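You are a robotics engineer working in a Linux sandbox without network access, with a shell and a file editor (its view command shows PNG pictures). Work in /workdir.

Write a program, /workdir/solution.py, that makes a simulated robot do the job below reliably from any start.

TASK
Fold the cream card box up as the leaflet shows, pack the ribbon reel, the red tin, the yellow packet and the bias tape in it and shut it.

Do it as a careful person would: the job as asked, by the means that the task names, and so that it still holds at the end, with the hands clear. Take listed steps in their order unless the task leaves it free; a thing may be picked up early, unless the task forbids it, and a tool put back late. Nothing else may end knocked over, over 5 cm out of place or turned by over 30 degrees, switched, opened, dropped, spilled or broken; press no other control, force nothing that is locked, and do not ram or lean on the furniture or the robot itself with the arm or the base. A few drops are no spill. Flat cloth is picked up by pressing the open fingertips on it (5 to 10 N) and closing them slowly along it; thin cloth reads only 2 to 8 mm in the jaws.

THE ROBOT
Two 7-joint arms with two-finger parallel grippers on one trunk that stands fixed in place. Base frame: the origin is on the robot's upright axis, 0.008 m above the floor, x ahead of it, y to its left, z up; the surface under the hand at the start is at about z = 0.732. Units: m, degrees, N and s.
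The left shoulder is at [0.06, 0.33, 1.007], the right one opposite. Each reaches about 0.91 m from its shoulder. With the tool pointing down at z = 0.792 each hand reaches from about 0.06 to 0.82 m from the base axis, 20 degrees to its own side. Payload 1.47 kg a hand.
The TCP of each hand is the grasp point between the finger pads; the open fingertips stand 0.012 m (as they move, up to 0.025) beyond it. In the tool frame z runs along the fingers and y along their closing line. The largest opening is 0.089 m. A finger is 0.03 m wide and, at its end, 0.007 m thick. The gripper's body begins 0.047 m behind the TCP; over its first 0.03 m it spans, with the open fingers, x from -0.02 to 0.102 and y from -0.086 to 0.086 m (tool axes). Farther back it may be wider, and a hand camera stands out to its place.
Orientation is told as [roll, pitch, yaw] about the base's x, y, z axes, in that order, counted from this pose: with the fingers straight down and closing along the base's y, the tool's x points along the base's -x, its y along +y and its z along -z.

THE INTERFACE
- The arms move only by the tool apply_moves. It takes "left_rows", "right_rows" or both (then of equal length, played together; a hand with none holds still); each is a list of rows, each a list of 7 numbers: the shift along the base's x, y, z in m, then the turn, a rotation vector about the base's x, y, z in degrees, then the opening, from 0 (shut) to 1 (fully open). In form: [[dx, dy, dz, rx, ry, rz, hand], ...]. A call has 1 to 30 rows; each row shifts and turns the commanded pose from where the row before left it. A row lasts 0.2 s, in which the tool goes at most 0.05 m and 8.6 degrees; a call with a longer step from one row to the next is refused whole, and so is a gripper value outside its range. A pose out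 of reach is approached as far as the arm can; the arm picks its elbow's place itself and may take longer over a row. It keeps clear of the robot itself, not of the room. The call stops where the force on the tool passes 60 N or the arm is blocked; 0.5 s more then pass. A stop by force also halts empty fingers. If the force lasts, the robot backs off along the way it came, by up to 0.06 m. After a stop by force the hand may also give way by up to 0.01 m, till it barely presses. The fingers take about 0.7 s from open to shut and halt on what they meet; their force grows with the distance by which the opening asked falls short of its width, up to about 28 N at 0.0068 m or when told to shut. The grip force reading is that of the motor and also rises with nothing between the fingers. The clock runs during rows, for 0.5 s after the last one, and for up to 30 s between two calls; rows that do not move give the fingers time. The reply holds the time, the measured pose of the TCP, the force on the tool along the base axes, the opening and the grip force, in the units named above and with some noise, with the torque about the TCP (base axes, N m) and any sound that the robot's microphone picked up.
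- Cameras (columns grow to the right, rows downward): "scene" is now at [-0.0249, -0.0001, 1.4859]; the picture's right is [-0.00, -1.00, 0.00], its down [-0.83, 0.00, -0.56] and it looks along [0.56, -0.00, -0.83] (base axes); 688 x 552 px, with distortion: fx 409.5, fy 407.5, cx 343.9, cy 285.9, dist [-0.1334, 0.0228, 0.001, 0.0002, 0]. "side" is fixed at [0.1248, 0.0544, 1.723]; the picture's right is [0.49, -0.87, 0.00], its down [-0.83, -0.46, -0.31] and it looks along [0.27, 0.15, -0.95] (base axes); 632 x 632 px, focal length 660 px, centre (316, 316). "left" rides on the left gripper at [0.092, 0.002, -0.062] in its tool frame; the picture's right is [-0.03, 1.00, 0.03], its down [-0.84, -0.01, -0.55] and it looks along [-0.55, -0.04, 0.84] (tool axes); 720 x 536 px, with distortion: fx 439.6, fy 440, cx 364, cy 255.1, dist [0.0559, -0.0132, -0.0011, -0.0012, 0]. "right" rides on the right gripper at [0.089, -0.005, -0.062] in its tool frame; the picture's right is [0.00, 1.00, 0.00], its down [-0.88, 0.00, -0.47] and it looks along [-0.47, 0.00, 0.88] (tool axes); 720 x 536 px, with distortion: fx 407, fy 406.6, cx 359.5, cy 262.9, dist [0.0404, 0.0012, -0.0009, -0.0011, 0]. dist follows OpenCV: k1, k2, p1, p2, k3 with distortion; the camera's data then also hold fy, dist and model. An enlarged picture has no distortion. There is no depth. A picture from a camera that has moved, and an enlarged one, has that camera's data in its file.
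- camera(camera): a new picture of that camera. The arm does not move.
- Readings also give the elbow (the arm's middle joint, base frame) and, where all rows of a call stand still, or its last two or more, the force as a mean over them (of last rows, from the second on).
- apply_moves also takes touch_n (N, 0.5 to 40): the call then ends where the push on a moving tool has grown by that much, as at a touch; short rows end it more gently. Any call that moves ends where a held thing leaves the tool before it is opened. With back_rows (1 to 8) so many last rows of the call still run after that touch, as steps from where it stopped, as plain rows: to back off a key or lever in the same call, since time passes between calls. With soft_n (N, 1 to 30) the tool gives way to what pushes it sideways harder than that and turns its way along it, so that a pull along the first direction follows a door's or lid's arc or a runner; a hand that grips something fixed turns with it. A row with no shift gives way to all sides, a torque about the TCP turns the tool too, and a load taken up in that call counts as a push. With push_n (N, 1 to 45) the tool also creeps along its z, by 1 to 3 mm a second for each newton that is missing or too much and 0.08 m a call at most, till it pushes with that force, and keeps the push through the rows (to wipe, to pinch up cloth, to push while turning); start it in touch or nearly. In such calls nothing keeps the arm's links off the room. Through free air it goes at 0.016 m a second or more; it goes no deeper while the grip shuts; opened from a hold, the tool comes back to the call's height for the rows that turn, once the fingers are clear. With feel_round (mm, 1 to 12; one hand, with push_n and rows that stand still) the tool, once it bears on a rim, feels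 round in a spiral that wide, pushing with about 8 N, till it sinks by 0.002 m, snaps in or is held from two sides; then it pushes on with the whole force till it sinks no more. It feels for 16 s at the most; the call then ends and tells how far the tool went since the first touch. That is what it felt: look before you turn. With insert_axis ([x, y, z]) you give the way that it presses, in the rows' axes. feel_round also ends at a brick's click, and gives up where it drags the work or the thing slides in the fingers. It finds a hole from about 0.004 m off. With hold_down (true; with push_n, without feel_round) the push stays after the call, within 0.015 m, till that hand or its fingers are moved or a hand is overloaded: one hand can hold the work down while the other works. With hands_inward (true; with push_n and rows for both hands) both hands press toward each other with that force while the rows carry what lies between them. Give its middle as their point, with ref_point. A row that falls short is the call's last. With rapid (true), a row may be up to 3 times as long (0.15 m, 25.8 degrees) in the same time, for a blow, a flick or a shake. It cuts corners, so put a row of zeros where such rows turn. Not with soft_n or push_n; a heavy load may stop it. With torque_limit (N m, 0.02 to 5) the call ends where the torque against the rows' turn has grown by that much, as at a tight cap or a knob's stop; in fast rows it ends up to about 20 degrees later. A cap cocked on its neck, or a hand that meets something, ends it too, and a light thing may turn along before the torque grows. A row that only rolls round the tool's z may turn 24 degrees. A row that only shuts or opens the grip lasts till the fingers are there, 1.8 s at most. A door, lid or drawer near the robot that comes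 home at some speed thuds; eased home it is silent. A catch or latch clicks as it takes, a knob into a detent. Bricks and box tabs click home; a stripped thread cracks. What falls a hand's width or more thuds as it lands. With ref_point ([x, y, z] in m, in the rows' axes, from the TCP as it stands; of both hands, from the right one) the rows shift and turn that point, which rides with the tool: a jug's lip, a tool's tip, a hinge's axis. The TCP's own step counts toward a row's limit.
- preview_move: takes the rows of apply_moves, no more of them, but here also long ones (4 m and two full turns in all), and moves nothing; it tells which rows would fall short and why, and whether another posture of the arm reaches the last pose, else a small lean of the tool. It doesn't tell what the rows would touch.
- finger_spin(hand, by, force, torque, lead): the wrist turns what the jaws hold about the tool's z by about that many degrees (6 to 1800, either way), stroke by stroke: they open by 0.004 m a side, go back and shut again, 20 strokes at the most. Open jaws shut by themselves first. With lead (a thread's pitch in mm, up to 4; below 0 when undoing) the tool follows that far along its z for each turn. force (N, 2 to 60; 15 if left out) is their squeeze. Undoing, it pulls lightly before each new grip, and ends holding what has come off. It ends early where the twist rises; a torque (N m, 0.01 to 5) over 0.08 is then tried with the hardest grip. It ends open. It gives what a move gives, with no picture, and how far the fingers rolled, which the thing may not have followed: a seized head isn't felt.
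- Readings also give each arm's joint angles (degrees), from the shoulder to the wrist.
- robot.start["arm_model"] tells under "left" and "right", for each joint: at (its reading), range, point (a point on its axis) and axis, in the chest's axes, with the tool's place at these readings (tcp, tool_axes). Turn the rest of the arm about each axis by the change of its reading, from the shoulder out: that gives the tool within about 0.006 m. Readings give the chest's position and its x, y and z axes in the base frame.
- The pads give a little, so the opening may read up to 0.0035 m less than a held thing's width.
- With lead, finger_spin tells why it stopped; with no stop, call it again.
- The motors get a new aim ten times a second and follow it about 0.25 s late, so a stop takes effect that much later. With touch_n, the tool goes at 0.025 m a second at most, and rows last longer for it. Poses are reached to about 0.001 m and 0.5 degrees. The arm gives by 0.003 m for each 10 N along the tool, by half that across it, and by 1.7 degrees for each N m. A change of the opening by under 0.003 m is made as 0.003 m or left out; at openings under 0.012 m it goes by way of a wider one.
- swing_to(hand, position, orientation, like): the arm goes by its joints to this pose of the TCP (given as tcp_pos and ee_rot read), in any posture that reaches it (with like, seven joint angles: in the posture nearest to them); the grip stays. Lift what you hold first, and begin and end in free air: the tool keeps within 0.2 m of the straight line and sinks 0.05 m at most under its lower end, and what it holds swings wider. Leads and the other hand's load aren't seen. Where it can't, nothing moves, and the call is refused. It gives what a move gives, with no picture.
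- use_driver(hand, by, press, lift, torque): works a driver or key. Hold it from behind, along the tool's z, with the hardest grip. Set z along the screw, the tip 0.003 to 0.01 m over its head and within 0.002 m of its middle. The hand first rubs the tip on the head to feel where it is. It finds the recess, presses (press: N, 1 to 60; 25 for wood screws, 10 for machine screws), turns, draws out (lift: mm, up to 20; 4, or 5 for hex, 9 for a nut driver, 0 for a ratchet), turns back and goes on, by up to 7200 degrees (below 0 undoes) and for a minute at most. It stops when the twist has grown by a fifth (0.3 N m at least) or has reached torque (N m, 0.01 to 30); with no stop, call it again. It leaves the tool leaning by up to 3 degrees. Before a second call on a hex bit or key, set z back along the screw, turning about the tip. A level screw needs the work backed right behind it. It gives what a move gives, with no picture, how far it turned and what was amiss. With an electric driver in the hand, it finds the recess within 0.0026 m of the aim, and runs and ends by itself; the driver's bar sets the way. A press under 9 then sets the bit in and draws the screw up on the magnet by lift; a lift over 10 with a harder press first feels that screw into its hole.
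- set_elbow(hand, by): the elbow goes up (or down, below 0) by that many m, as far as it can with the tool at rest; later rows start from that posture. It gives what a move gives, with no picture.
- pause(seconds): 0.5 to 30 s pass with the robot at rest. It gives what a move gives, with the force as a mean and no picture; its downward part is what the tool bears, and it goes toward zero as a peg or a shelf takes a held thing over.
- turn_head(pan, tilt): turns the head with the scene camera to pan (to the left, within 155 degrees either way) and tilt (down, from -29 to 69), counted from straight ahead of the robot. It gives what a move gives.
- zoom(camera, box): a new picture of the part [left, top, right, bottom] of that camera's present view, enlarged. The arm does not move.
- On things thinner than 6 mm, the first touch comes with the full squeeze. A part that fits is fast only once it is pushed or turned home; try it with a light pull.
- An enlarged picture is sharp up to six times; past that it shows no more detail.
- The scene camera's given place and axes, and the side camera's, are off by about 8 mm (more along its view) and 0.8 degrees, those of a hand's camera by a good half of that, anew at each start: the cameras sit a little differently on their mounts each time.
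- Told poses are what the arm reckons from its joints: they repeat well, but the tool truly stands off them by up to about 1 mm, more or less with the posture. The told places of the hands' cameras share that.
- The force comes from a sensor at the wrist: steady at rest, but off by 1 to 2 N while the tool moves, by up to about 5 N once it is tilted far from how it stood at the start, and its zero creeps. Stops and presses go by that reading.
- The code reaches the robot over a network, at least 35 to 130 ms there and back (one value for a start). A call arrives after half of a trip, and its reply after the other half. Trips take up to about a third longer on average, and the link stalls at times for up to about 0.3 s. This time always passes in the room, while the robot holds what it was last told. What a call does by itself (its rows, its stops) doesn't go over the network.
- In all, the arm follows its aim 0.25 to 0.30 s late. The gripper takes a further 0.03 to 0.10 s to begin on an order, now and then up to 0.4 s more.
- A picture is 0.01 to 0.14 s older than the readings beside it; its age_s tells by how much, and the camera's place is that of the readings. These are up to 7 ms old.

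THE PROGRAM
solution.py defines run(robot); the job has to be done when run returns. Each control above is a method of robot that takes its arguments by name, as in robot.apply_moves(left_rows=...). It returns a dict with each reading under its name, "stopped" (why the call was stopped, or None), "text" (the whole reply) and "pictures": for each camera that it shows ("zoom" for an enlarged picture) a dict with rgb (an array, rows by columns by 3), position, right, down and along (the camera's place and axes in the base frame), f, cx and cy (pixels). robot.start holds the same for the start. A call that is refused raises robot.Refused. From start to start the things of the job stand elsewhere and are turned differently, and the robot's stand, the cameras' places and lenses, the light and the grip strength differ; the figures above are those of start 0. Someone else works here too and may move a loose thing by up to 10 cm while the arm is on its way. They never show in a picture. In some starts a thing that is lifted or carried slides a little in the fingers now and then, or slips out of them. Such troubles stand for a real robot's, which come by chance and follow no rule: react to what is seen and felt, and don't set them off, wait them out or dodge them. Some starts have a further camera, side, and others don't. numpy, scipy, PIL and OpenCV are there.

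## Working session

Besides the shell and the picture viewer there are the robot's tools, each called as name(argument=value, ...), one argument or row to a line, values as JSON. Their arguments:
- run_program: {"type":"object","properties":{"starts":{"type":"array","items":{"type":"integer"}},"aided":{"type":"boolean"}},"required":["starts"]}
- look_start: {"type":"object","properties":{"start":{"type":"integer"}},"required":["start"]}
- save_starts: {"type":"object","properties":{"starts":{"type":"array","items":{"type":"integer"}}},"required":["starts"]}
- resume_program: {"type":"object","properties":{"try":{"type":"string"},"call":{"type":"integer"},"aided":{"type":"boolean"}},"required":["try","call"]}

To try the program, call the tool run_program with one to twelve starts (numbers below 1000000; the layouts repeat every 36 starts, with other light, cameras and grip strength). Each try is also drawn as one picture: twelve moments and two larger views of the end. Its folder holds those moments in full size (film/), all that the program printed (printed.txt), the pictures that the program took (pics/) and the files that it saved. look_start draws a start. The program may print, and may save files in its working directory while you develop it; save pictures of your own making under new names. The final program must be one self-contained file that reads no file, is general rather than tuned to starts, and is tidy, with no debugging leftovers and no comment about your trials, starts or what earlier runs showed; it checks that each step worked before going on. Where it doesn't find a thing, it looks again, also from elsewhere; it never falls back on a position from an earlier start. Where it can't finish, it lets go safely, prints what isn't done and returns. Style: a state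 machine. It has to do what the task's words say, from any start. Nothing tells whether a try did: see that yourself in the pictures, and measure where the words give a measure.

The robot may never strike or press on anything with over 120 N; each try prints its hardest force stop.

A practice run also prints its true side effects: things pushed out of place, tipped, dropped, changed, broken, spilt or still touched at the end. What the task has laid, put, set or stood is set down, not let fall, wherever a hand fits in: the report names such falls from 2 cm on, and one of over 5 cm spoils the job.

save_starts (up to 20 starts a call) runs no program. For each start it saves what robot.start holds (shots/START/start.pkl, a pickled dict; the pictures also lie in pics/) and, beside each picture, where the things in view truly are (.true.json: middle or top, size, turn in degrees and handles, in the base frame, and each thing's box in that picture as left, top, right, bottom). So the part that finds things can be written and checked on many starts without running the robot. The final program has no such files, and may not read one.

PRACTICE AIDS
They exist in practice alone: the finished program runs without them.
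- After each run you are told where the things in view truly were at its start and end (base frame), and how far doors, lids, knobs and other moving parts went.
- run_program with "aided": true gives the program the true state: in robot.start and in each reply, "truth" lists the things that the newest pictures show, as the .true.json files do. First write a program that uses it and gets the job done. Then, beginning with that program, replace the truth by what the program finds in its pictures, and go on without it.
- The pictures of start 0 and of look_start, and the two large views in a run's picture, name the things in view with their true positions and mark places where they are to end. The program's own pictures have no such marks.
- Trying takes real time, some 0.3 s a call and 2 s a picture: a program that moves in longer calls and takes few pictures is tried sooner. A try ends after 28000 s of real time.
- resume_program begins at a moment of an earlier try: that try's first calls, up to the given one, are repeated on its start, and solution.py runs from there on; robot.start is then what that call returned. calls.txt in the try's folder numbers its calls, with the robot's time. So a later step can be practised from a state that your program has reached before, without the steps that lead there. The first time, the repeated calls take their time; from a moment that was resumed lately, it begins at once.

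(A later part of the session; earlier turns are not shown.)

View /workdir/runs/179_start1165/film.png

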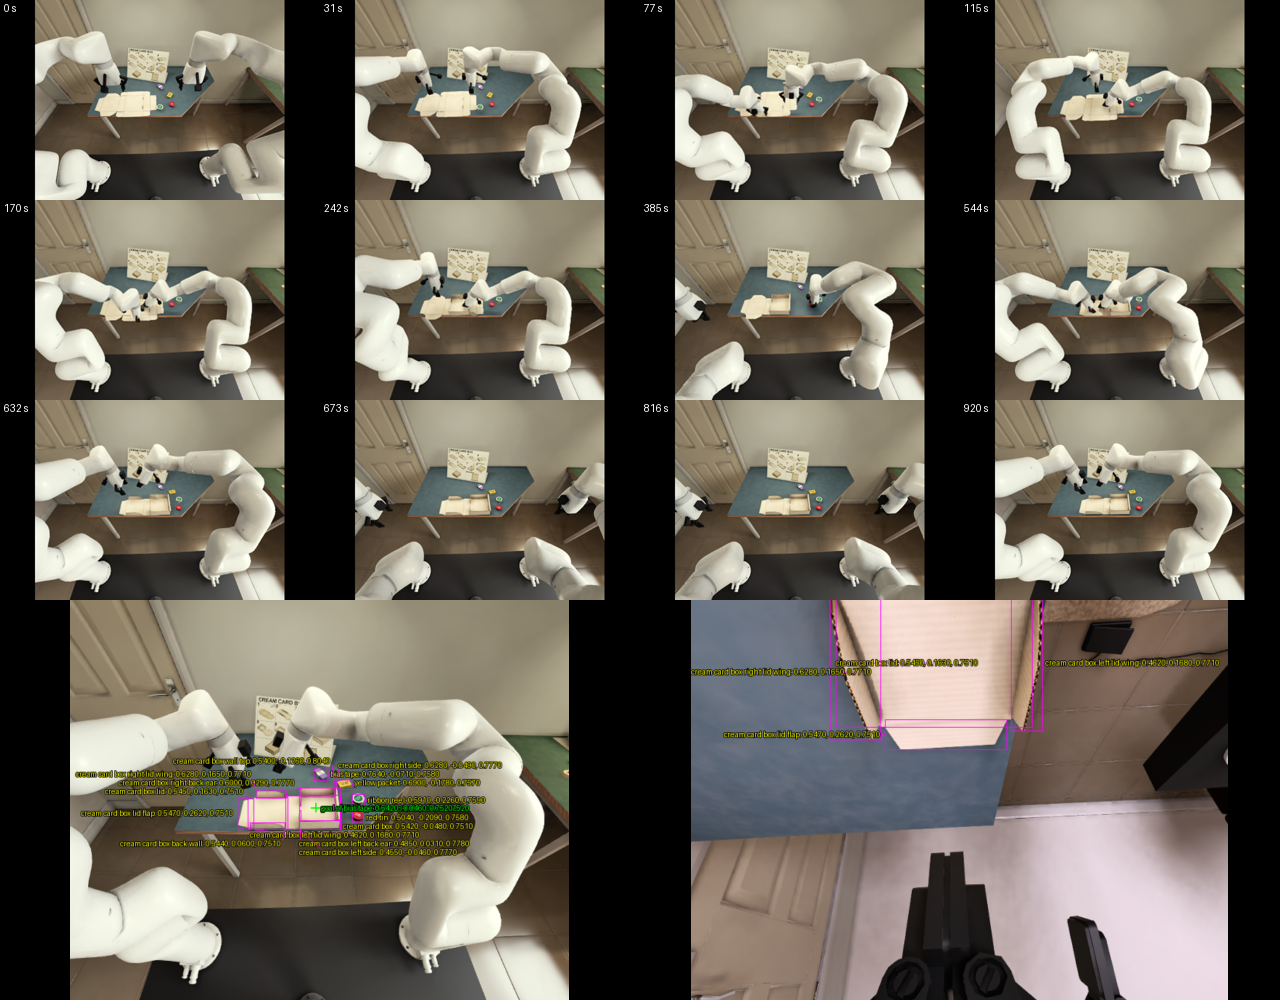

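```bash
cd /workdir && ls runs/179_start1165 runs/179_start1165/pics | head -120 && grep -n "def " src/f_job.py
```

```text
runs/179_start1165:
calls.txt
film
film.png
pics
printed.txt
solution.py

runs/179_start1165/pics:
000_left.json
000_left.png
000_right.json
000_right.png
000_scene.json
000_scene.png
000_side.json
000_side.png
004_scene.json
004_scene.png
005_zoom.json
005_zoom.png
006_scene.json
006_scene.png
007_zoom.json
007_zoom.png
017_right.json
017_right.png
020_left.json
020_left.png
023_left.json
023_left.png
029_right.json
029_right.png
033_right.json
033_right.png
045_left.json
045_left.png
064_left.json
064_left.png
069_left.json
069_left.png
077_left.json
077_left.png
097_left.json
097_left.png
125_left.json
125_left.png
136_left.json
136_left.png
147_left.json
147_left.png
152_right.json
152_right.png
159_right.json
159_right.png
169_right.json
169_right.png
179_right.json
179_right.png
212_right.json
212_right.png
215_right.json
215_right.png
226_right.json
226_right.png
229_right.json
229_right.png
238_right.json
238_right.png
246_right.json
246_right.png
248_left.json
248_left.png
254_left.json
254_left.png
277_left.json
277_left.png
308_left.json
308_left.png
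310_left.json
310_left.png
316_scene.json
316_scene.png
317_zoom.json
317_zoom.png
319_left.json
319_left.png
325_left.json
325_left.png
335_scene.json
335_scene.png
336_zoom.json
336_zoom.png
338_left.json
338_left.png
344_left.json
344_left.png
354_scene.json
354_scene.png
355_zoom.json
355_zoom.png
358_left.json
358_left.png
364_left.json
364_left.png
374_scene.json
374_scene.png
375_zoom.json
375_zoom.png
377_left.json
377_left.png
384_left.json
384_left.png
393_scene.json
393_scene.png
394_zoom.json
394_zoom.png
396_left.json
396_left.png
403_left.json
41:    def __init__(self, robot):
53:    def box(self):
57:    def effort(self):
62:    def make_do(self):
66:    def run(self):
81:    def recover(self):
88:    def finish(self):
99:    def let_go(self):
114:    def travel(self, hand, goal):
117:    def against(self, hand, pose, force):
120:    def force(self, hand):
123:    def hold(self, hand, v, lean, load, height):
131:    def off_seat(self, hand):
134:    def check_seat(self, hand):
138:    def brace(self, hand, force):
143:    def unload(self, hand):
147:    def pin(self, hand, v, lean, watch):
157:    def withdraw(self, hand, v):
163:    def pry(self, hand, pad, hinge, outward, length, angle):
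169:        def at(radius, height, push=0, support=0):
173:        def swung(a):
195:    def fold_up(self, name, along, length, overfold=None):
205:        def at(radius, height, pitched=0):
208:        def on_face(a, gap=0):
232:    def fold_ear(self, hand, su, sv):
239:        def at(inward, beyond, opening, height=22):
252:    def survey(self):
256:    def place_blank(self):
266:    def sides(self):
276:    def back_ears(self):
283:    def front_ears(self):
288:    def fold_ears(self, hand, sv):
294:    def hold_for_front(self):
298:    def front_wall(self):
304:        def at(radius, angle, drop):
320:    def inner_wall(self):
331:    def low_finger(self, v, height, push=0, press=0, side=NEAR):
336:    def roll_wall(self):
338:        def rolling(edge, rim, inner, lever):
355:    def roll_wall_again(self):
357:        def straddle(heel, toe):
361:        def pivot(angle):
375:    def latch_wall(self, side):
377:        def bear_on(*steps, settle):
399:    def place_tray(self):
408:    def wings(self):
417:    def flap(self):
425:    def back_wall(self):
437:    def pull_lid(self):
439:        def at(angle, flap, opening, pull=0):
454:    def push_lid(self):
456:        def at(radius, angle):
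467:    def make_room(self, *stages):
482:    def way_to(self, place):
486:    def check_place(self, place):
490:    def carry_blank(self, place):
496:        def play(steps, **options):
519:    def draw_tray(self, place):
533:    def plan_grasp(self, name, former=None):
538:    def home_in(self, name):
555:    def pick(self, name):
563:    def take(self, name, grasp, width, narrowest):
580:    def carry(self, name, grasp, spot, facing):
601:    def set_down(self):
609:    def release(self):
616:    def parking_spot(self, name, clear=None):
623:    def park(self, name, grasp, clear=None):
629:    def lay_flat(self, name):
648:    def is_packed(self, name):
656:    def pack(self):
680:    def shut(self):
692:    def hold_rim(self):
707:    def astride(self, lean, v=89, height=44):
711:    def tip_lid(self):
717:    def tuck_flap(self):
719:        def tip(v, height, lean=0):
732:    def press_lid(self):
740:def run(robot):
```

```bash
cd /workdir && sed -n 1,300p src/f_job.py
```

```text
# ---------------------------------------------------------------- the job

WALL_TOP = 57
WALLS = {0: 86.5, 180: 86.5, -90: 78}
EAR_SPLAY = -17
SET_TIME = 8
CREASE_TORQUE = 210
RIM_LOAD, RIM_LEAN = 22, 38
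TABS = 2
PINCHED = 1.2
SQUEEZE = 4
SLOTS = {REEL: (30, 34), TIN: (-35, 39), PACKET: (37, -31), TAPE: (-39, -26)}


class State(Enum):
    SURVEY = "finding the blank and the items"
    PLACE_BLANK = "laying the blank within reach"
    SIDES = "folding up the sides"
    BACK_EARS = "folding in the back ears"
    FRONT_EARS = "folding in the front ears"
    FRONT_WALL = "folding up the front wall"
    INNER_WALL = "rolling the inner wall into its slots"
    PLACE_TRAY = "bringing the lid within reach"
    WINGS = "folding up the lid's wings"
    FLAP = "folding up the lid's flap"
    BACK_WALL = "folding up the back wall and the lid"
    PACK = "packing the items"
    SHUT = "shutting the lid"
    DONE = "done"


SLIP_PRONE = (State.SIDES, State.FRONT_WALL, State.WINGS, State.FLAP, State.PACK)
RETRIES = {state: 10 if state in SLIP_PRONE else 4 for state in State}


class Job:
    """The state machine: each state's method does a step, checks it and names the next state."""

    def __init__(self, robot):
        self.arms = Arms(robot)
        self.bench = Bench(self.arms)
        self.state = State.SURVEY
        self.setbacks = Counter()
        self.seats, self.widths = {}, {}
        self.shunned = {name: [] for name in SLOTS}
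        self.slots = {name: itertools.cycle([(u, v), (0.88 * u, 0.88 * v)]) for name, (u, v) in SLOTS.items()}
        self.tried, self.placed = set(), set()
        self.rim = -67.5

    @property
    def box(self):
        return self.bench.box

    @property
    def effort(self):
        """Creases are pressed harder when a step is tried again."""
        return 1 + 0.15 * min(self.setbacks[self.state], 2)

    @property
    def make_do(self):
        """When packing has gone wrong often, an item may lie anywhere in the box, also on another."""
        return self.setbacks[State.PACK] > 4

    def run(self):
        upset = False
        try:
            while self.state is not State.DONE and self.setbacks[self.state] <= RETRIES[self.state]:
                try:
                    if upset:
                        self.recover()
                    self.state, upset = getattr(self, self.state.name.lower())(), False
                except Setback as setback:
                    print(f"Setback in {self.state.value}: {setback}.")
                    self.setbacks[self.state] += 1
                    upset = True
        finally:
            self.finish()

    def recover(self):
        self.let_go()
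        if self.state is State.SURVEY:
            self.bench.turn_head()
        else:
            self.bench.find_again()

    def finish(self):
        if self.arms.cracks:
            print("A crack was heard: something may be damaged.")
        if self.state is State.DONE:
            print("The box is folded, packed and shut.")
            return
        states = list(State)
        print("Not done:", "; ".join(state.value for state in states[states.index(self.state):-1]) + ".")
        with contextlib.suppress(Setback):
            self.let_go()

    def let_go(self):
        """Set down what is held and draw the hands up and apart, the one that holds the box last."""
        if self.arms.carrying:
            self.set_down()
        for hand in sorted(HANDS, key=lambda hand: hand in self.seats):
            self.unload(hand)
            if PINCHED < self.arms.pose(hand).opening < 15:
                self.arms.move(hand, [self.arms.aim[hand]._replace(opening=40)], settle=3)
            above = self.arms.aim[hand].no_lower_than(self.box.z + 260)
            above = above._replace(position=within_reach(hand, above.position, UPRIGHT_REACH))
            self.arms.move(hand, [above.shifted(20 * heading(self.box.yaw + FACING[hand]))], pace=20)
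            self.arms.resync(hand)

    # ------------------------------------------------------------ shared moves

    def travel(self, hand, goal):
        self.arms.travel(hand, goal, self.box.z + CLEAR_HEIGHT)

    def against(self, hand, pose, force):
        return self.arms.against(hand, pose, self.box.vector(force))

    def force(self, hand):
        return self.arms.force(hand) @ turn(UP, self.box.yaw)

    def hold(self, hand, v, lean, load, height):
        """Press the box down with shut fingers on its middle line, leaning away from the other hand."""
        tip = Tip(self.box, FACING[hand], SHUT, lean * heading(FACING[hand]))
        seat = tip.at((0, v, height + 13 * sin(lean)))
        self.travel(hand, seat.shifted(5 * UP))
        self.seats[hand] = seat
        self.arms.move(hand, [self.against(hand, seat, load * UP)], pace=5, settle=2)

    def off_seat(self, hand):
        return (self.arms.pose(hand).position - self.seats[hand].position) @ turn(UP, self.box.yaw)

    def check_seat(self, hand):
        if abs(self.off_seat(hand)[2]) > 4:
            raise Setback("the holding hand is not on the box")

    def brace(self, hand, force):
        """Press on the seat, ready for the sideways push of the other hand."""
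        self.check_seat(hand)
        self.arms.bear(hand, self.box.vector(force))

    def unload(self, hand):
        if hand in self.seats:
            self.arms.move(hand, [self.seats.pop(hand)], pace=5, settle=2)

    def pin(self, hand, v, lean, watch):
        """Hold the box with one hand while the other watches that it is where it should be."""
        self.bench.locate(OTHER[hand], watch)
        aimed_at = self.box.point((0, v, 0))
        self.hold(hand, v, lean, 18, CARD)
        self.brace(hand, 36 * UP)
        self.bench.locate(OTHER[hand], watch)
        if span(self.box.point((0, v, 0)) - aimed_at) > 8:
            raise Setback("the box moved before it was held")

    def withdraw(self, hand, v):
        self.unload(hand)
        self.travel(hand, Tip(self.box, FACING[hand]).at((0, v, CLEAR_HEIGHT)))

    # ------------------------------------------------------------ folding

    def pry(self, hand, pad, hinge, outward, length, angle):
        """Push a pad on a flat panel's edge, toward its crease, and swing it up by friction.

        The crease then keeps the edge high enough for a finger to get under it.
        Where the pad slips off, it pushes harder.
        """
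        def at(radius, height, push=0, support=0):
            return self.against(hand, pad.at(hinge + radius * outward + height * UP),
                                push * outward + support * UP)

        def swung(a):
            bend = min(a / 15, 1) * CREASE_TORQUE / length
            return at((length - 1) * cos(a), base + (length - 1) * sin(a),
                      extra + squeeze * cos(a) + bend * sin(a), squeeze * sin(a) - bend * cos(a))

        self.travel(hand, at(length + 6, 5))
        for squeeze, load in ((15, 36), (18, 40), (21, 44)):
            self.arms.move(hand, [at(length + 6, 0, 0, 4), at(length + 2, 0, 1, 4)], pace=3)
            self.brace(OTHER[hand], load * UP - squeeze / 2 * outward)
            extra, table = 0, min(0, pad.where(self.arms.pose(hand))[2])
            for _ in range(2):
                self.arms.move(hand, [at(length - 1, table, squeeze + extra, 4)], pace=3, settle=2)
                extra += np.clip(squeeze - self.force(hand) @ outward, -5, 5)
            base = pad.where(self.arms.pose(hand))[2]
            self.arms.move(hand, [swung(a) for a in range(0, angle + 1, 4)])
            lifted = self.force(hand) @ outward > 2
            self.arms.move(hand, [at((length + 3) * cos(0.8 * angle), (length + 3) * sin(0.8 * angle)),
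                                  at(length + 6, length * sin(0.4 * angle))])
            if lifted:
                return
        raise Setback("the pad slips off the card's edge")

    def fold_up(self, name, along, length, overfold=None):
        """Stand a panel up with the left hand.  An overfold (angle, force) makes it stay upright."""
        panel = PANELS[name]
        outward = heading(panel.outward)
        facing = 0 if panel.outward == 90 else 90
        hinge = np.array([*panel.hinge, 0]) + along * heading(facing)
        pad = Tip(self.box, facing, OPEN, 3 * outward, OPEN / 2 * sin(facing - panel.outward))
        pitch = 15 * heading(facing) if overfold else UPRIGHT
        lever = length - 12

        def at(radius, height, pitched=0):
            return pad.at(hinge + radius * outward + height * UP, lean=pad.lean + pitched * pitch)

        def on_face(a, gap=0):
            return at(lever * cos(a) + 1.5 * sin(a), 1.5 + gap + lever * sin(a) - 1.5 * cos(a), 1)

        if self.bench.folds.get(name, 0) < 15:
            self.pry(LEFT, pad, hinge, outward, length, 48)
        else:
            self.travel(LEFT, at(length + 6, 15))
        self.arms.move(LEFT, [at(length + 5, length * sin(18) - 12)]
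                       + [at((length - 6) * cos(a), (length - 6) * sin(a) - 10) for a in (20, 30, 40)]
                       + [at(length * cos(a) - 3, length * sin(a) - 10.5, (a - 40) / 50)
                          for a in range(50, 91, 10)], settle=2)
        if self.force(LEFT) @ outward < 1.8:
            raise Setback("the panel did not come up")
        if overfold:
            top, press = overfold
            self.arms.move(LEFT, [self.against(LEFT, on_face(a), np.interp(a, (133, top), (5, press * self.effort))
                                               * (sin(a) * outward - cos(a) * UP))
                                  for a in (100, 110, 120, 128, *np.linspace(134, top, 4))], settle=2)
            self.arms.call("pause", seconds=SET_TIME)
            self.arms.move(LEFT, [on_face(a, 2) for a in range(top, 59, -10)])
            self.brace(RIGHT, 36 * UP)
        else:
            self.arms.move(LEFT, [at(length, 35)])

    def fold_ear(self, hand, su, sv):
        """Sweep an ear round its corner and pinch it against its side, so that it stays in.

        That makes the side sag, so the outer finger stands it upright again.
        """
        tip = Tip(self.box, FACING[hand])

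        def at(inward, beyond, opening, height=22):
            return tip.at((su * (86.5 - inward), sv * (78.2 + beyond), height), opening=opening)

        self.travel(hand, at(-52, 55, SHUT, 9))
        self.arms.move(hand, [at(44 * sin(a) - 14, 44 * cos(a) + 16, SHUT, 9 + 8 * sin(a))
                              for a in range(0, 79, 13)], pace=10, settle=2)
        self.arms.move(hand, [at(20, 25, 20), at(10, 25, 40)] + [at(0, 25, 60)] * 3 + [at(0, -30, 60)],
                       pace=10, settle=2)
        self.arms.move(hand, [at(0, -30, opening) for opening in (45, 30, 20, 12)], settle=2)
        self.arms.move(hand, [at(0, -30, opening) for opening in (30, 45, 60, 80, 80)]
                       + [at(36, -30, 80, 40), at(40, -30, 80, 40)], pace=8, settle=2)
        self.arms.move(hand, [at(34, -30, 80, 42), at(34, -30, 80, 100)], pace=20)

    def survey(self):
        self.bench.survey()
        return State.PLACE_BLANK

    def place_blank(self):
        place = self.make_room(TRAY_STAGE, LID_STAGE)
        if place != self.box:
            self.withdraw(RIGHT, -200)
            self.bench.locate(LEFT, 130)
            self.carry_blank(place)
            self.bench.locate(LEFT, 130)
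            self.check_place(place)
        return State.SIDES

    def sides(self):
        self.withdraw(RIGHT, -200)
        self.pin(RIGHT, -30, 29, watch=130)
        for su in (FAR, NEAR):
            if self.bench.folds.get(("side", su), 0) < 80:
                self.fold_up(("side", su), 16, 53.2, overfold=(146, 17))
                self.bench.folds.update({("ear", su, sv): EAR_SPLAY for sv in (BACK, FRONT)})
                self.bench.check_fold(("side", su), 80, LEFT, 130)
        return State.BACK_EARS

    def back_ears(self):
        if RIGHT not in self.seats:
            self.pin(RIGHT, -30, 29, watch=130)
        self.fold_ears(LEFT, BACK)
        self.withdraw(RIGHT, -200)
        return State.FRONT_EARS

    def front_ears(self):
        self.hold_for_front()
        self.fold_ears(RIGHT, FRONT)
        return State.FRONT_WALL

    def fold_ears(self, hand, sv):
        for su in (FAR, NEAR):
            if self.bench.folds.get(("ear", su, sv), 0) < 80:
                self.fold_ear(hand, su, sv)
                self.bench.check_fold(("ear", su, sv), 80, hand, 130 * sv)

    def hold_for_front(self):
        if LEFT not in self.seats:
            self.pin(LEFT, 45, 20, watch=-130)

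    def front_wall(self):
        """Raise the front wall; it is too long to pry, so its last panel is pried first."""
        self.hold_for_front()
```

```bash
cd /workdir && sed -n 395,470p src/f_job.py; cat src/e_eyes.py
```

```text
        if self.arms.clicks < TABS:
            raise Setback("the tabs did not click into their slots")
        self.bench.folds.update(front=90, rim=90, inner=90)

    def place_tray(self):
        place = self.make_room(LID_STAGE)
        if place != self.box:
            self.bench.locate(RIGHT, -130)
            self.draw_tray(place)
            self.bench.locate(RIGHT, -130)
            self.check_place(place)
        return State.WINGS

    def wings(self):
        self.pin(RIGHT, 168, 29, watch=310)
        for su in (FAR, NEAR):
            if self.bench.folds.get(("wing", su), 0) < 85:
                self.fold_up(("wing", su), 214, 45, overfold=(151, 5))
                self.bench.check_fold(("wing", su), 85, LEFT, 310)
        self.unload(RIGHT)
        return State.FLAP

    def flap(self):
        """The flap is left springy, so that it will bear on the front wall and keep the lid shut."""
        self.pin(RIGHT, 146, 25, watch=310)
        self.fold_up("flap", 0, 45)
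        self.bench.folds["flap"] = 45
        self.withdraw(RIGHT, -100)
        return State.BACK_WALL

    def back_wall(self):
        """The back wall and the lid spring back far enough to leave room for packing."""
        self.bench.locate(RIGHT, -130)
        self.hold(RIGHT, -31, 24, 18, CARD)
        self.brace(RIGHT, 36 * UP)
        if self.bench.folds.get("back", 0) < 15:
            self.pull_lid()
        self.push_lid()
        self.withdraw(RIGHT, -100)
        self.bench.check_lid()
        return State.PACK

    def pull_lid(self):
        """Pinch the flap and lift it with the lid drawn taut, so that it is the back wall's crease that gives."""
        def at(angle, flap, opening, pull=0):
            radial = np.array([0, cos(angle), sin(angle)])
            tip = Tip(self.box, 0, opening, max(0, angle - 45) * heading(-90))
            return self.against(LEFT, tip.at((0, 81.6, 45 * sin(flap) - 26) + 206 * radial), -pull * radial)

        self.travel(LEFT, at(0, 45, OPEN))
        self.arms.move(LEFT, [at(0, flap, 90 * cos(flap)) for flap in range(36, 91, 6)], settle=3)
        if self.arms.pose(LEFT).opening < PINCHED:
            raise Setback("the flap is not in the fingers")
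        self.arms.move(LEFT, [at(angle, 90, SHUT, 4) for angle in range(0, 67, 3)], settle=5)
        self.arms.move(LEFT, [at(angle, 90, SHUT) for angle in range(65, 29, -5)], settle=2)
        self.arms.move(LEFT, [at(30, 90, 50)], settle=3)
        self.bench.folds["back"] = 20
        self.arms.rise(LEFT, self.box.z + 210)

    def push_lid(self):
        """Push the lid from behind till the back wall stands, and then some way over."""
        def at(radius, angle):
            tip = Tip(self.box, FACING[LEFT], SHUT, 29 * heading(90))
            return tip.at((0, 96 + radius * cos(angle), radius * sin(angle) - 7))

        self.arms.travel(LEFT, at(240, 12), self.box.z + 210)
        self.arms.move(LEFT, [at(180, angle) for angle in range(15, 91, 5)] + [at(172, 114)], pace=12, settle=10)
        self.bench.folds.update(back=42, lid=14)
        self.arms.move(LEFT, [at(175, 70), at(220, 40)], pace=15)

    # ------------------------------------------------------------ moving the box

    def make_room(self, *stages):
        """Choose the box's place for the first stage, and park the items that are in its way."""
        bench, moves, start = self.bench, [], self.box
        for stage in stages:


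# ---------------------------------------------------------------- keeping track of things

CLEAR_HEIGHT = 130
FACING = {LEFT: 90, RIGHT: -90}
HEAD_POSES = ((0, 56), (20, 52), (-20, 52), (0, 42))
TABLE_TOP = circle((600, 40, TABLE_Z), 600)
LOOKOUT = np.array([500, -200, TABLE_Z + 290])


class Bench:
    """What is known of the table, the box and the items, and the looks that keep it true."""

    def __init__(self, arms):
        self.arms = arms
        self.cameras, self.folds, self.items = {}, {}, {}
        self.box = Frame(520, 100, TABLE_Z, 0)
        self.room = self.from_obstacles = None
        self.head_poses = itertools.cycle(HEAD_POSES)

    def view(self, camera):
        return View(self.cameras[camera], self.arms.call("camera", camera=camera)["pictures"][camera])

    def head_view(self, outline):
        """An enlarged picture, from the head, of what lies within an outline."""
        scene = self.view(SCENE)
        pixels = scene.project(outline)
        corners = np.clip([pixels.min(0), pixels.max(0)], 0, scene.rgb.shape[1::-1])
        reply = self.arms.call("zoom", camera=SCENE, box=corners.astype(int).ravel().tolist())
        return View(scene.camera, reply["pictures"]["zoom"])

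    def turn_head(self):
        pan, tilt = next(self.head_poses)
        self.arms.call("turn_head", pan=pan, tilt=tilt)

    def view_from(self, hand, position, facing):
        position = within_reach(hand, position, UPRIGHT_REACH)
        pose = Pose(position, allowed_facing(hand, position, facing), UPRIGHT, OPEN)
        self.arms.travel(hand, pose, self.box.z + CLEAR_HEIGHT)
        return self.view(hand)

    def view_over(self, hand, v):
        return self.view_from(hand, self.box.point((0, v, 190)), self.box.yaw + FACING[hand])

    def overview(self):
        for hand in HANDS:
            self.arms.stand_aside(hand)
        return self.head_view(TABLE_TOP)

    def further_views(self):
        """The table with the head turned this way and that, and then from the right hand."""
        for _ in HEAD_POSES[1:]:
            self.turn_head()
            yield self.overview()
        yield self.view_from(RIGHT, LOOKOUT, FACING[RIGHT])

    def survey(self):
        """Find the flat blank, feel its height, calibrate the cameras on it and map the table."""
        self.cameras = {SCENE: Camera(1), LEFT: Camera(0.6), RIGHT: Camera(0.6)}
        scene = self.overview()
        ahead = abs(WORKSPACE.xy - (560, 120)).max(-1) <= 260
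        scene.learn_colours(ahead, ahead)
        self.box = search_box(scene, Frame(520, 100, TABLE_Z, 0), {}, 350, 180)
        if fit_box(scene, self.box, {}).match.share < 0.3:
            raise Setback("the blank is not in view")
        views = [self.head_view(circle(self.box.point((0, 60, 0)), 330))]
        self.box = self.box._replace(z=self.feel_height())
        from_blank = distance_from_blank(self.box)
        for hand, v, facing in ((RIGHT, -150, -90), (LEFT, 150, -70), (LEFT, 130, 90)):
            views.append(self.view_from(hand, self.box.point((-30, v, 210)), self.box.yaw + facing))
            views[-1].learn_colours(from_blank < -25, from_blank < 90)
        matches = [view.match(sight_box(view, self.box, {}, 70, 6).box, {}, 20) for view in views]
        for reach in (16, 8, 4, 3, 3):
            self.box, misfit = calibrate([match for match in matches if match.share > 0.3], self.box)
            matches = [view.match(self.box, {}, reach) for view in views]
        if misfit > 1.5 or sum(match.share > 0.3 for match in matches) < 3:
            raise Setback("the views of the blank disagree")
        self.room, self.from_obstacles = map_table(scene, self.box)
        self.spot_items(scene, SLOTS)

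    def feel_height(self):
        tip = Tip(self.box, FACING[LEFT])
        self.arms.travel(LEFT, tip.at((-30, 50, 35)), self.box.z + CLEAR_HEIGHT)
        if not self.arms.move(LEFT, [tip.at((-30, 50, -25))], pace=3, touch_n=3):
            raise Setback("the finger did not meet the blank")
        height = self.box.z + tip.where(self.arms.pose(LEFT))[2] - CARD
        self.arms.rise(LEFT, height + CLEAR_HEIGHT)
        self.arms.stand_aside(LEFT)
        return height

    def on_table(self, grid):
        return WORKSPACE.read(self.room, grid.xy) > -5

    def spot_items(self, scene, names):
        """Rough places of items; one that does not show in the scene is looked for from elsewhere."""
        grid = Grid((550, 0), 500, 2)
        for view in itertools.chain([scene], self.further_views()):
            found = {name: find_item(view, name, self.box.z, grid, self.on_table(grid)) for name in names}
            for name, item in found.items():
                if item:
                    self.items[name] = item._replace(length=USUAL_SIZE[name][0], width=USUAL_SIZE[name][1])
            names = [name for name, item in found.items() if not item]
            if not names:
                return
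        raise Setback("cannot see the " + " or the ".join(names))

    def locate(self, hand, v):
        """Find the box exactly, from a hand that stands over its middle line.

        Less of its outline has to show where that only confirms its place.
        """
        for _ in range(3):
            view = self.view_over(hand, v)
            box, match, doubt = sight_box(view, self.box, self.folds, 110, 21)
            shift = span(np.subtract(box, self.box))
            if match.share < (0.2 if shift < 6 else 0.33) or doubt > 3:
                break
            self.box = box
            if shift < 20:
                return view
        raise Setback("the box is not where it was")

    def check_fold(self, name, least, hand, v):
        """See that a panel which was folded square has stayed up."""
        self.folds[name] = 89
        view = self.locate(hand, v)
        self.folds[name] = measure_fold(view, self.box, self.folds, name)
        if self.folds[name] < least:
            raise Setback(f"the {name[0]} sprang back")

    def check_lid(self):
        """See from the head that the back wall and the lid have stayed up."""
        scene = self.overview()
        self.folds = max(({**self.folds, "back": angle, "lid": angle / 3} for angle in range(0, 71, 3)),
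                         key=lambda folds: scene.match(self.box, folds, 3).share)
        if self.folds["back"] < 33:
            raise Setback("the lid fell back")

    def find_again(self):
        """Look for the box from the head, with both hands out of the way."""
        scene = self.overview()
        box, match, _ = sight_box(scene, self.box, self.folds, 200, 60)
        if match.share > 0.2:
            self.box = box

    def in_box(self, item):
        return outside([(85, -80, 80)], self.box, item.centre) == 0

    def measure_items(self, view):
        """Update the items that show whole near where they were; give their names."""
        seen = []
        for name, known in self.items.items():
            grid = Grid(known.centre, 150, 1)
            item = find_item(view, name, self.box.z + CARD * self.in_box(known), grid, self.on_table(grid))
            if item and item.whole and view.shows(item.centre + UP * ITEM_HEIGHT, item.length / 2 + 4):
                self.items[name] = item
                seen.append(name)
        return seen

    def middle_of(self, name):
        """An item's middle in the box frame, as the head and the right hand see it together, or None."""
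        scene = self.overview()
        self.spot_items(scene, [name])
        centre = self.items[name].centre
        views = [scene, self.view_from(RIGHT, centre + 190 * UP, self.box.yaw + FACING[RIGHT])]
        grid = Grid(centre, 100, 1)
        middle = find_middle(views, name, self.box.z, grid, self.on_table(grid))
        return None if middle is None else self.box.local(middle)

    def others(self, name):
        return [item for item in self.items.values() if item.name != name]

    def note_obstacle(self, spot):
        """Keep later parking spots half a hand's radius off this one."""
        around = span(WORKSPACE.xy - spot[:2]) + HAND_RADIUS / 2
        self.from_obstacles = np.minimum(self.from_obstacles, around)

    def from_walls(self, points):
        """Level distance of points from the parts of the box that stand up."""
        if "front" not in self.folds:
            return np.full(len(points), 100.0)
        local = self.box.local(points)
        tray = abs(np.maximum(abs(local[:, 0]) - 86, abs(local[:, 1]) - 78)) - 4
        return np.minimum(tray, outside([(88, 100, 320)], self.box, points))
```

```bash
cd /workdir && grep -n "def measure_fold" -A32 src/b_vision.py; sed -n 240,360p runs/179_start1165/calls.txt | cut -c1-200
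```

```text
242:def measure_fold(view, box, folds, name):
243-    """A raised panel's angle, by the flutes in its cut top edge; nought if they do not show."""
244-    flutes = np.sqrt(abs(cv2.cornerMinEigenVal(np.log(view.rgb[..., 0]), 5)))
245-    angles, scores = np.arange(30, 126), []
246-    for angle in angles:
247-        points, _ = along_outline(folded_outline(name, {**folds, name: angle}))
248-        pixels = view.project(box.point(points[points[:, 2] > 0.9 * points[:, 2].max()]))
249-        scores.append(np.percentile(ndimage.map_coordinates(flutes, pixels.T[::-1], order=1), 35))
250-    scores = ndimage.gaussian_filter1d(scores, 1)
251-    return angles[scores.argmax()] if scores.max() > 0.03 else 0
252-
253-
254-def calibrate(matches, box):
255-    """Solve for the flat blank's place and the cameras' mounting errors together."""
256-    cameras = list(dict.fromkeys(match.view.camera for match in matches))
257-
258-    def misfit(values):
259-        for camera, mount in zip(cameras, values[3:].reshape(-1, 6)):
260-            camera.mount = mount * camera.slack
261-        return np.concatenate([match.misfit(box.nudged(values)) / 3 for match in matches]
262-                              + [values[:3] / 100, values[3:]])
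263-
264-    result = least_squares(misfit, np.zeros(3 + 6 * len(cameras)))
265-    return box.nudged(result.x), 3 * np.sqrt(np.mean(misfit(result.x) ** 2))
266-
267-
268-def find_patch(view, name, z, grid, allowed):
269-    """The cells that an item's colour covers, level with its top if it rests at height z, or None."""
270-    score = view.likeness(name, view.project(grid.points(z + ITEM_HEIGHT))) * allowed
271-    smooth = ndimage.gaussian_filter(score, (9 if name == REEL else 5) / grid.cell)
272-    mask = ndimage.binary_opening(score > np.clip(0.4 * smooth.max(), 0.15, 0.35))
273-    peak = np.unravel_index((smooth * mask).argmax(), smooth.shape)
274-    groups, _ = ndimage.label(grid.distance(mask) <= PRINT_GAP[name] / 2)
240 499.4 s apply_moves
241 501.1 s apply_moves
242 502.3 s apply_moves
243 505.5 s apply_moves
244 506.5 s apply_moves
245 508.7 s apply_moves
246 509.9 s apply_moves
247 511.1 s apply_moves
248 513.0 s apply_moves
249 514.4 s apply_moves
250 517.6 s apply_moves
251 518.6 s apply_moves
252 520.8 s apply_moves
253 522.1 s apply_moves
254 524.3 s apply_moves
255 525.7 s apply_moves
256 528.9 s apply_moves
257 529.8 s apply_moves
258 532.6 s apply_moves
259 535.2 s apply_moves
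260 543.8 s pause
261 546.4 s apply_moves
262 547.8 s apply_moves
263 550.9 s apply_moves
264 551.0 s camera
265 552.7 s apply_moves
266 552.7 s camera
267 554.3 s apply_moves
268 556.7 s apply_moves
269 559.6 s apply_moves
270 563.2 s swing_to
271 565.5 s swing_to
272 565.5 s camera
273 565.6 s zoom
274 568.9 s apply_moves
275 569.2 s camera
276 574.0 s apply_moves
277 575.6 s apply_moves
278 577.4 s apply_moves
279 579.0 s apply_moves
280 580.4 s apply_moves
281 580.4 s camera
282 582.7 s apply_moves
283 584.5 s apply_moves
284 587.3 s apply_moves
285 590.2 s apply_moves
286 592.4 s apply_moves
287 595.4 s apply_moves
288 597.1 s swing_to
289 599.3 s swing_to
290 599.4 s camera
291 599.5 s zoom
292 603.4 s apply_moves
293 603.5 s camera
294 609.0 s apply_moves
295 610.5 s apply_moves
296 612.3 s apply_moves
297 613.9 s apply_moves
298 616.1 s apply_moves
299 616.1 s camera
300 618.2 s apply_moves
301 620.0 s apply_moves
302 622.8 s apply_moves
303 625.6 s apply_moves
304 627.8 s apply_moves
305 631.5 s apply_moves
306 633.3 s swing_to
307 636.1 s swing_to
308 636.2 s camera
309 636.2 s zoom
310 640.2 s apply_moves
311 640.9 s apply_moves
312 641.0 s camera
313 645.9 s apply_moves
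314 648.2 s apply_moves
315 650.0 s apply_moves
316 651.6 s apply_moves
317 653.7 s apply_moves
318 653.8 s camera
319 655.9 s apply_moves
320 657.7 s apply_moves
321 660.5 s apply_moves
322 663.3 s apply_moves
323 665.5 s apply_moves
324 668.7 s apply_moves
325 670.6 s swing_to
326 672.7 s swing_to
327 672.8 s camera
328 672.9 s zoom
329 676.1 s apply_moves
330 676.2 s camera
331 681.0 s apply_moves
332 682.6 s apply_moves
333 684.4 s apply_moves
334 686.0 s apply_moves
335 687.2 s apply_moves
336 688.6 s apply_moves
337 688.6 s camera
338 690.8 s apply_moves
339 692.5 s apply_moves
340 695.3 s apply_moves
341 698.1 s apply_moves
342 700.3 s apply_moves
343 703.3 s apply_moves
344 705.0 s swing_to
345 707.9 s swing_to
346 708.0 s camera
347 708.0 s zoom
348 711.9 s apply_moves
349 712.0 s camera
350 717.5 s apply_moves
351 719.1 s apply_moves
352 720.9 s apply_moves
353 722.4 s apply_moves
354 723.6 s apply_moves
355 725.8 s apply_moves
356 725.8 s camera
357 727.9 s apply_moves
358 729.7 s apply_moves
359 732.5 s apply_moves
360 735.3 s apply_moves
```

```bash
cd /workdir; cat build.sh; cat lg.sh lg3.sh; ls dev
```

```text
#!/bin/bash
# build.sh [final] | build.sh [resume "RUN:CALL RUN:CALL ..."] [extra python]
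cd /workdir; cat src/*.py > solution.py
[ "$1" = final ] && exit
cat dev/trace.py >> solution.py
if [ "$1" = resume ]; then python3 -c "
import pickle
R=[]
for a in '$2'.split():
    r,c=a.split(':'); R.append({**pickle.load(open(f'runs/{r}/D.pkl','rb'))['states'][int(c)],'n':int(c)})
print('RESUME=',repr(R))" >> solution.py; shift 2; fi
echo "$1" >> solution.py; python3 -c "import solution"
#!/bin/bash
# lg.sh [run dir|-] [from regex] [lines]: condensed log
cd /workdir; D=runs/$1; [ -d "$D" -a -n "$1" ] || D=$(ls -d runs/* | tail -1); echo $D
sed -n "/${2:-.}/,\$p" $D/log.txt | grep -vE "^[0-9]+ (travel|view_from|stand_aside|rise|overview):[0-9]+ [^=!b]*$|^    |^  File" | cut -c1-170 | head -${3:-100}
#!/bin/bash
# lg3.sh RUN [lines]: packing recovery log
grep -E "take.* g[0-9]|middle|Setback|Not done|box is|!|Error|travel.*g[0-9]" /workdir/runs/$1/log.txt | sed -E 's/:[0-9]+ +/ /; s/\.[0-9]([,)])/\1/g; s/ w0.0//; s/ in packing the items//' | cut -c1-115 | head -${2:-60}
c2.py
clear.py
cmp.py
crush.py
droprim.py
e1.py
e10.py
e11.py
e12.py
e13.py
e14.py
e15.py
e16.py
e17.py
e18.py
e19.py
e2.py
e20.py
e21.py
e22.py
e23.py
e24.py
e25.py
e26.py
e27.py
e28.py
e3.py
e4.py
e5.py
e6.py
e7.py
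e8.py
e9.py
ed.py
ends.py
fing.py
fitk.py
front.py
geo.py
grip.py
ld.py
leaf.py
leafmove.py
lib0.py
maps.pkl
misplace.py
mkhover.py
mkmaps.py
mkset.py
mos.py
peek.py
probe.py
r2.py
rect.py
rp.py
setb.py
show.py
showi.py
slide.py
snap.py
stress.py
t1.py
tcal.py
tclose.py
tclose2.py
tcol.py
tfold.py
thold.py
tint.py
tint2.py
titems.py
tleaf.py
tlid.py
tloc.py
tloc2.py
tmap.py
tnear.py
top.py
tpark.py
tplan.py
tpry.py
trace.py
tscene.py
tsurvey.py
tv.py
tzmap.py
wstat.py
```

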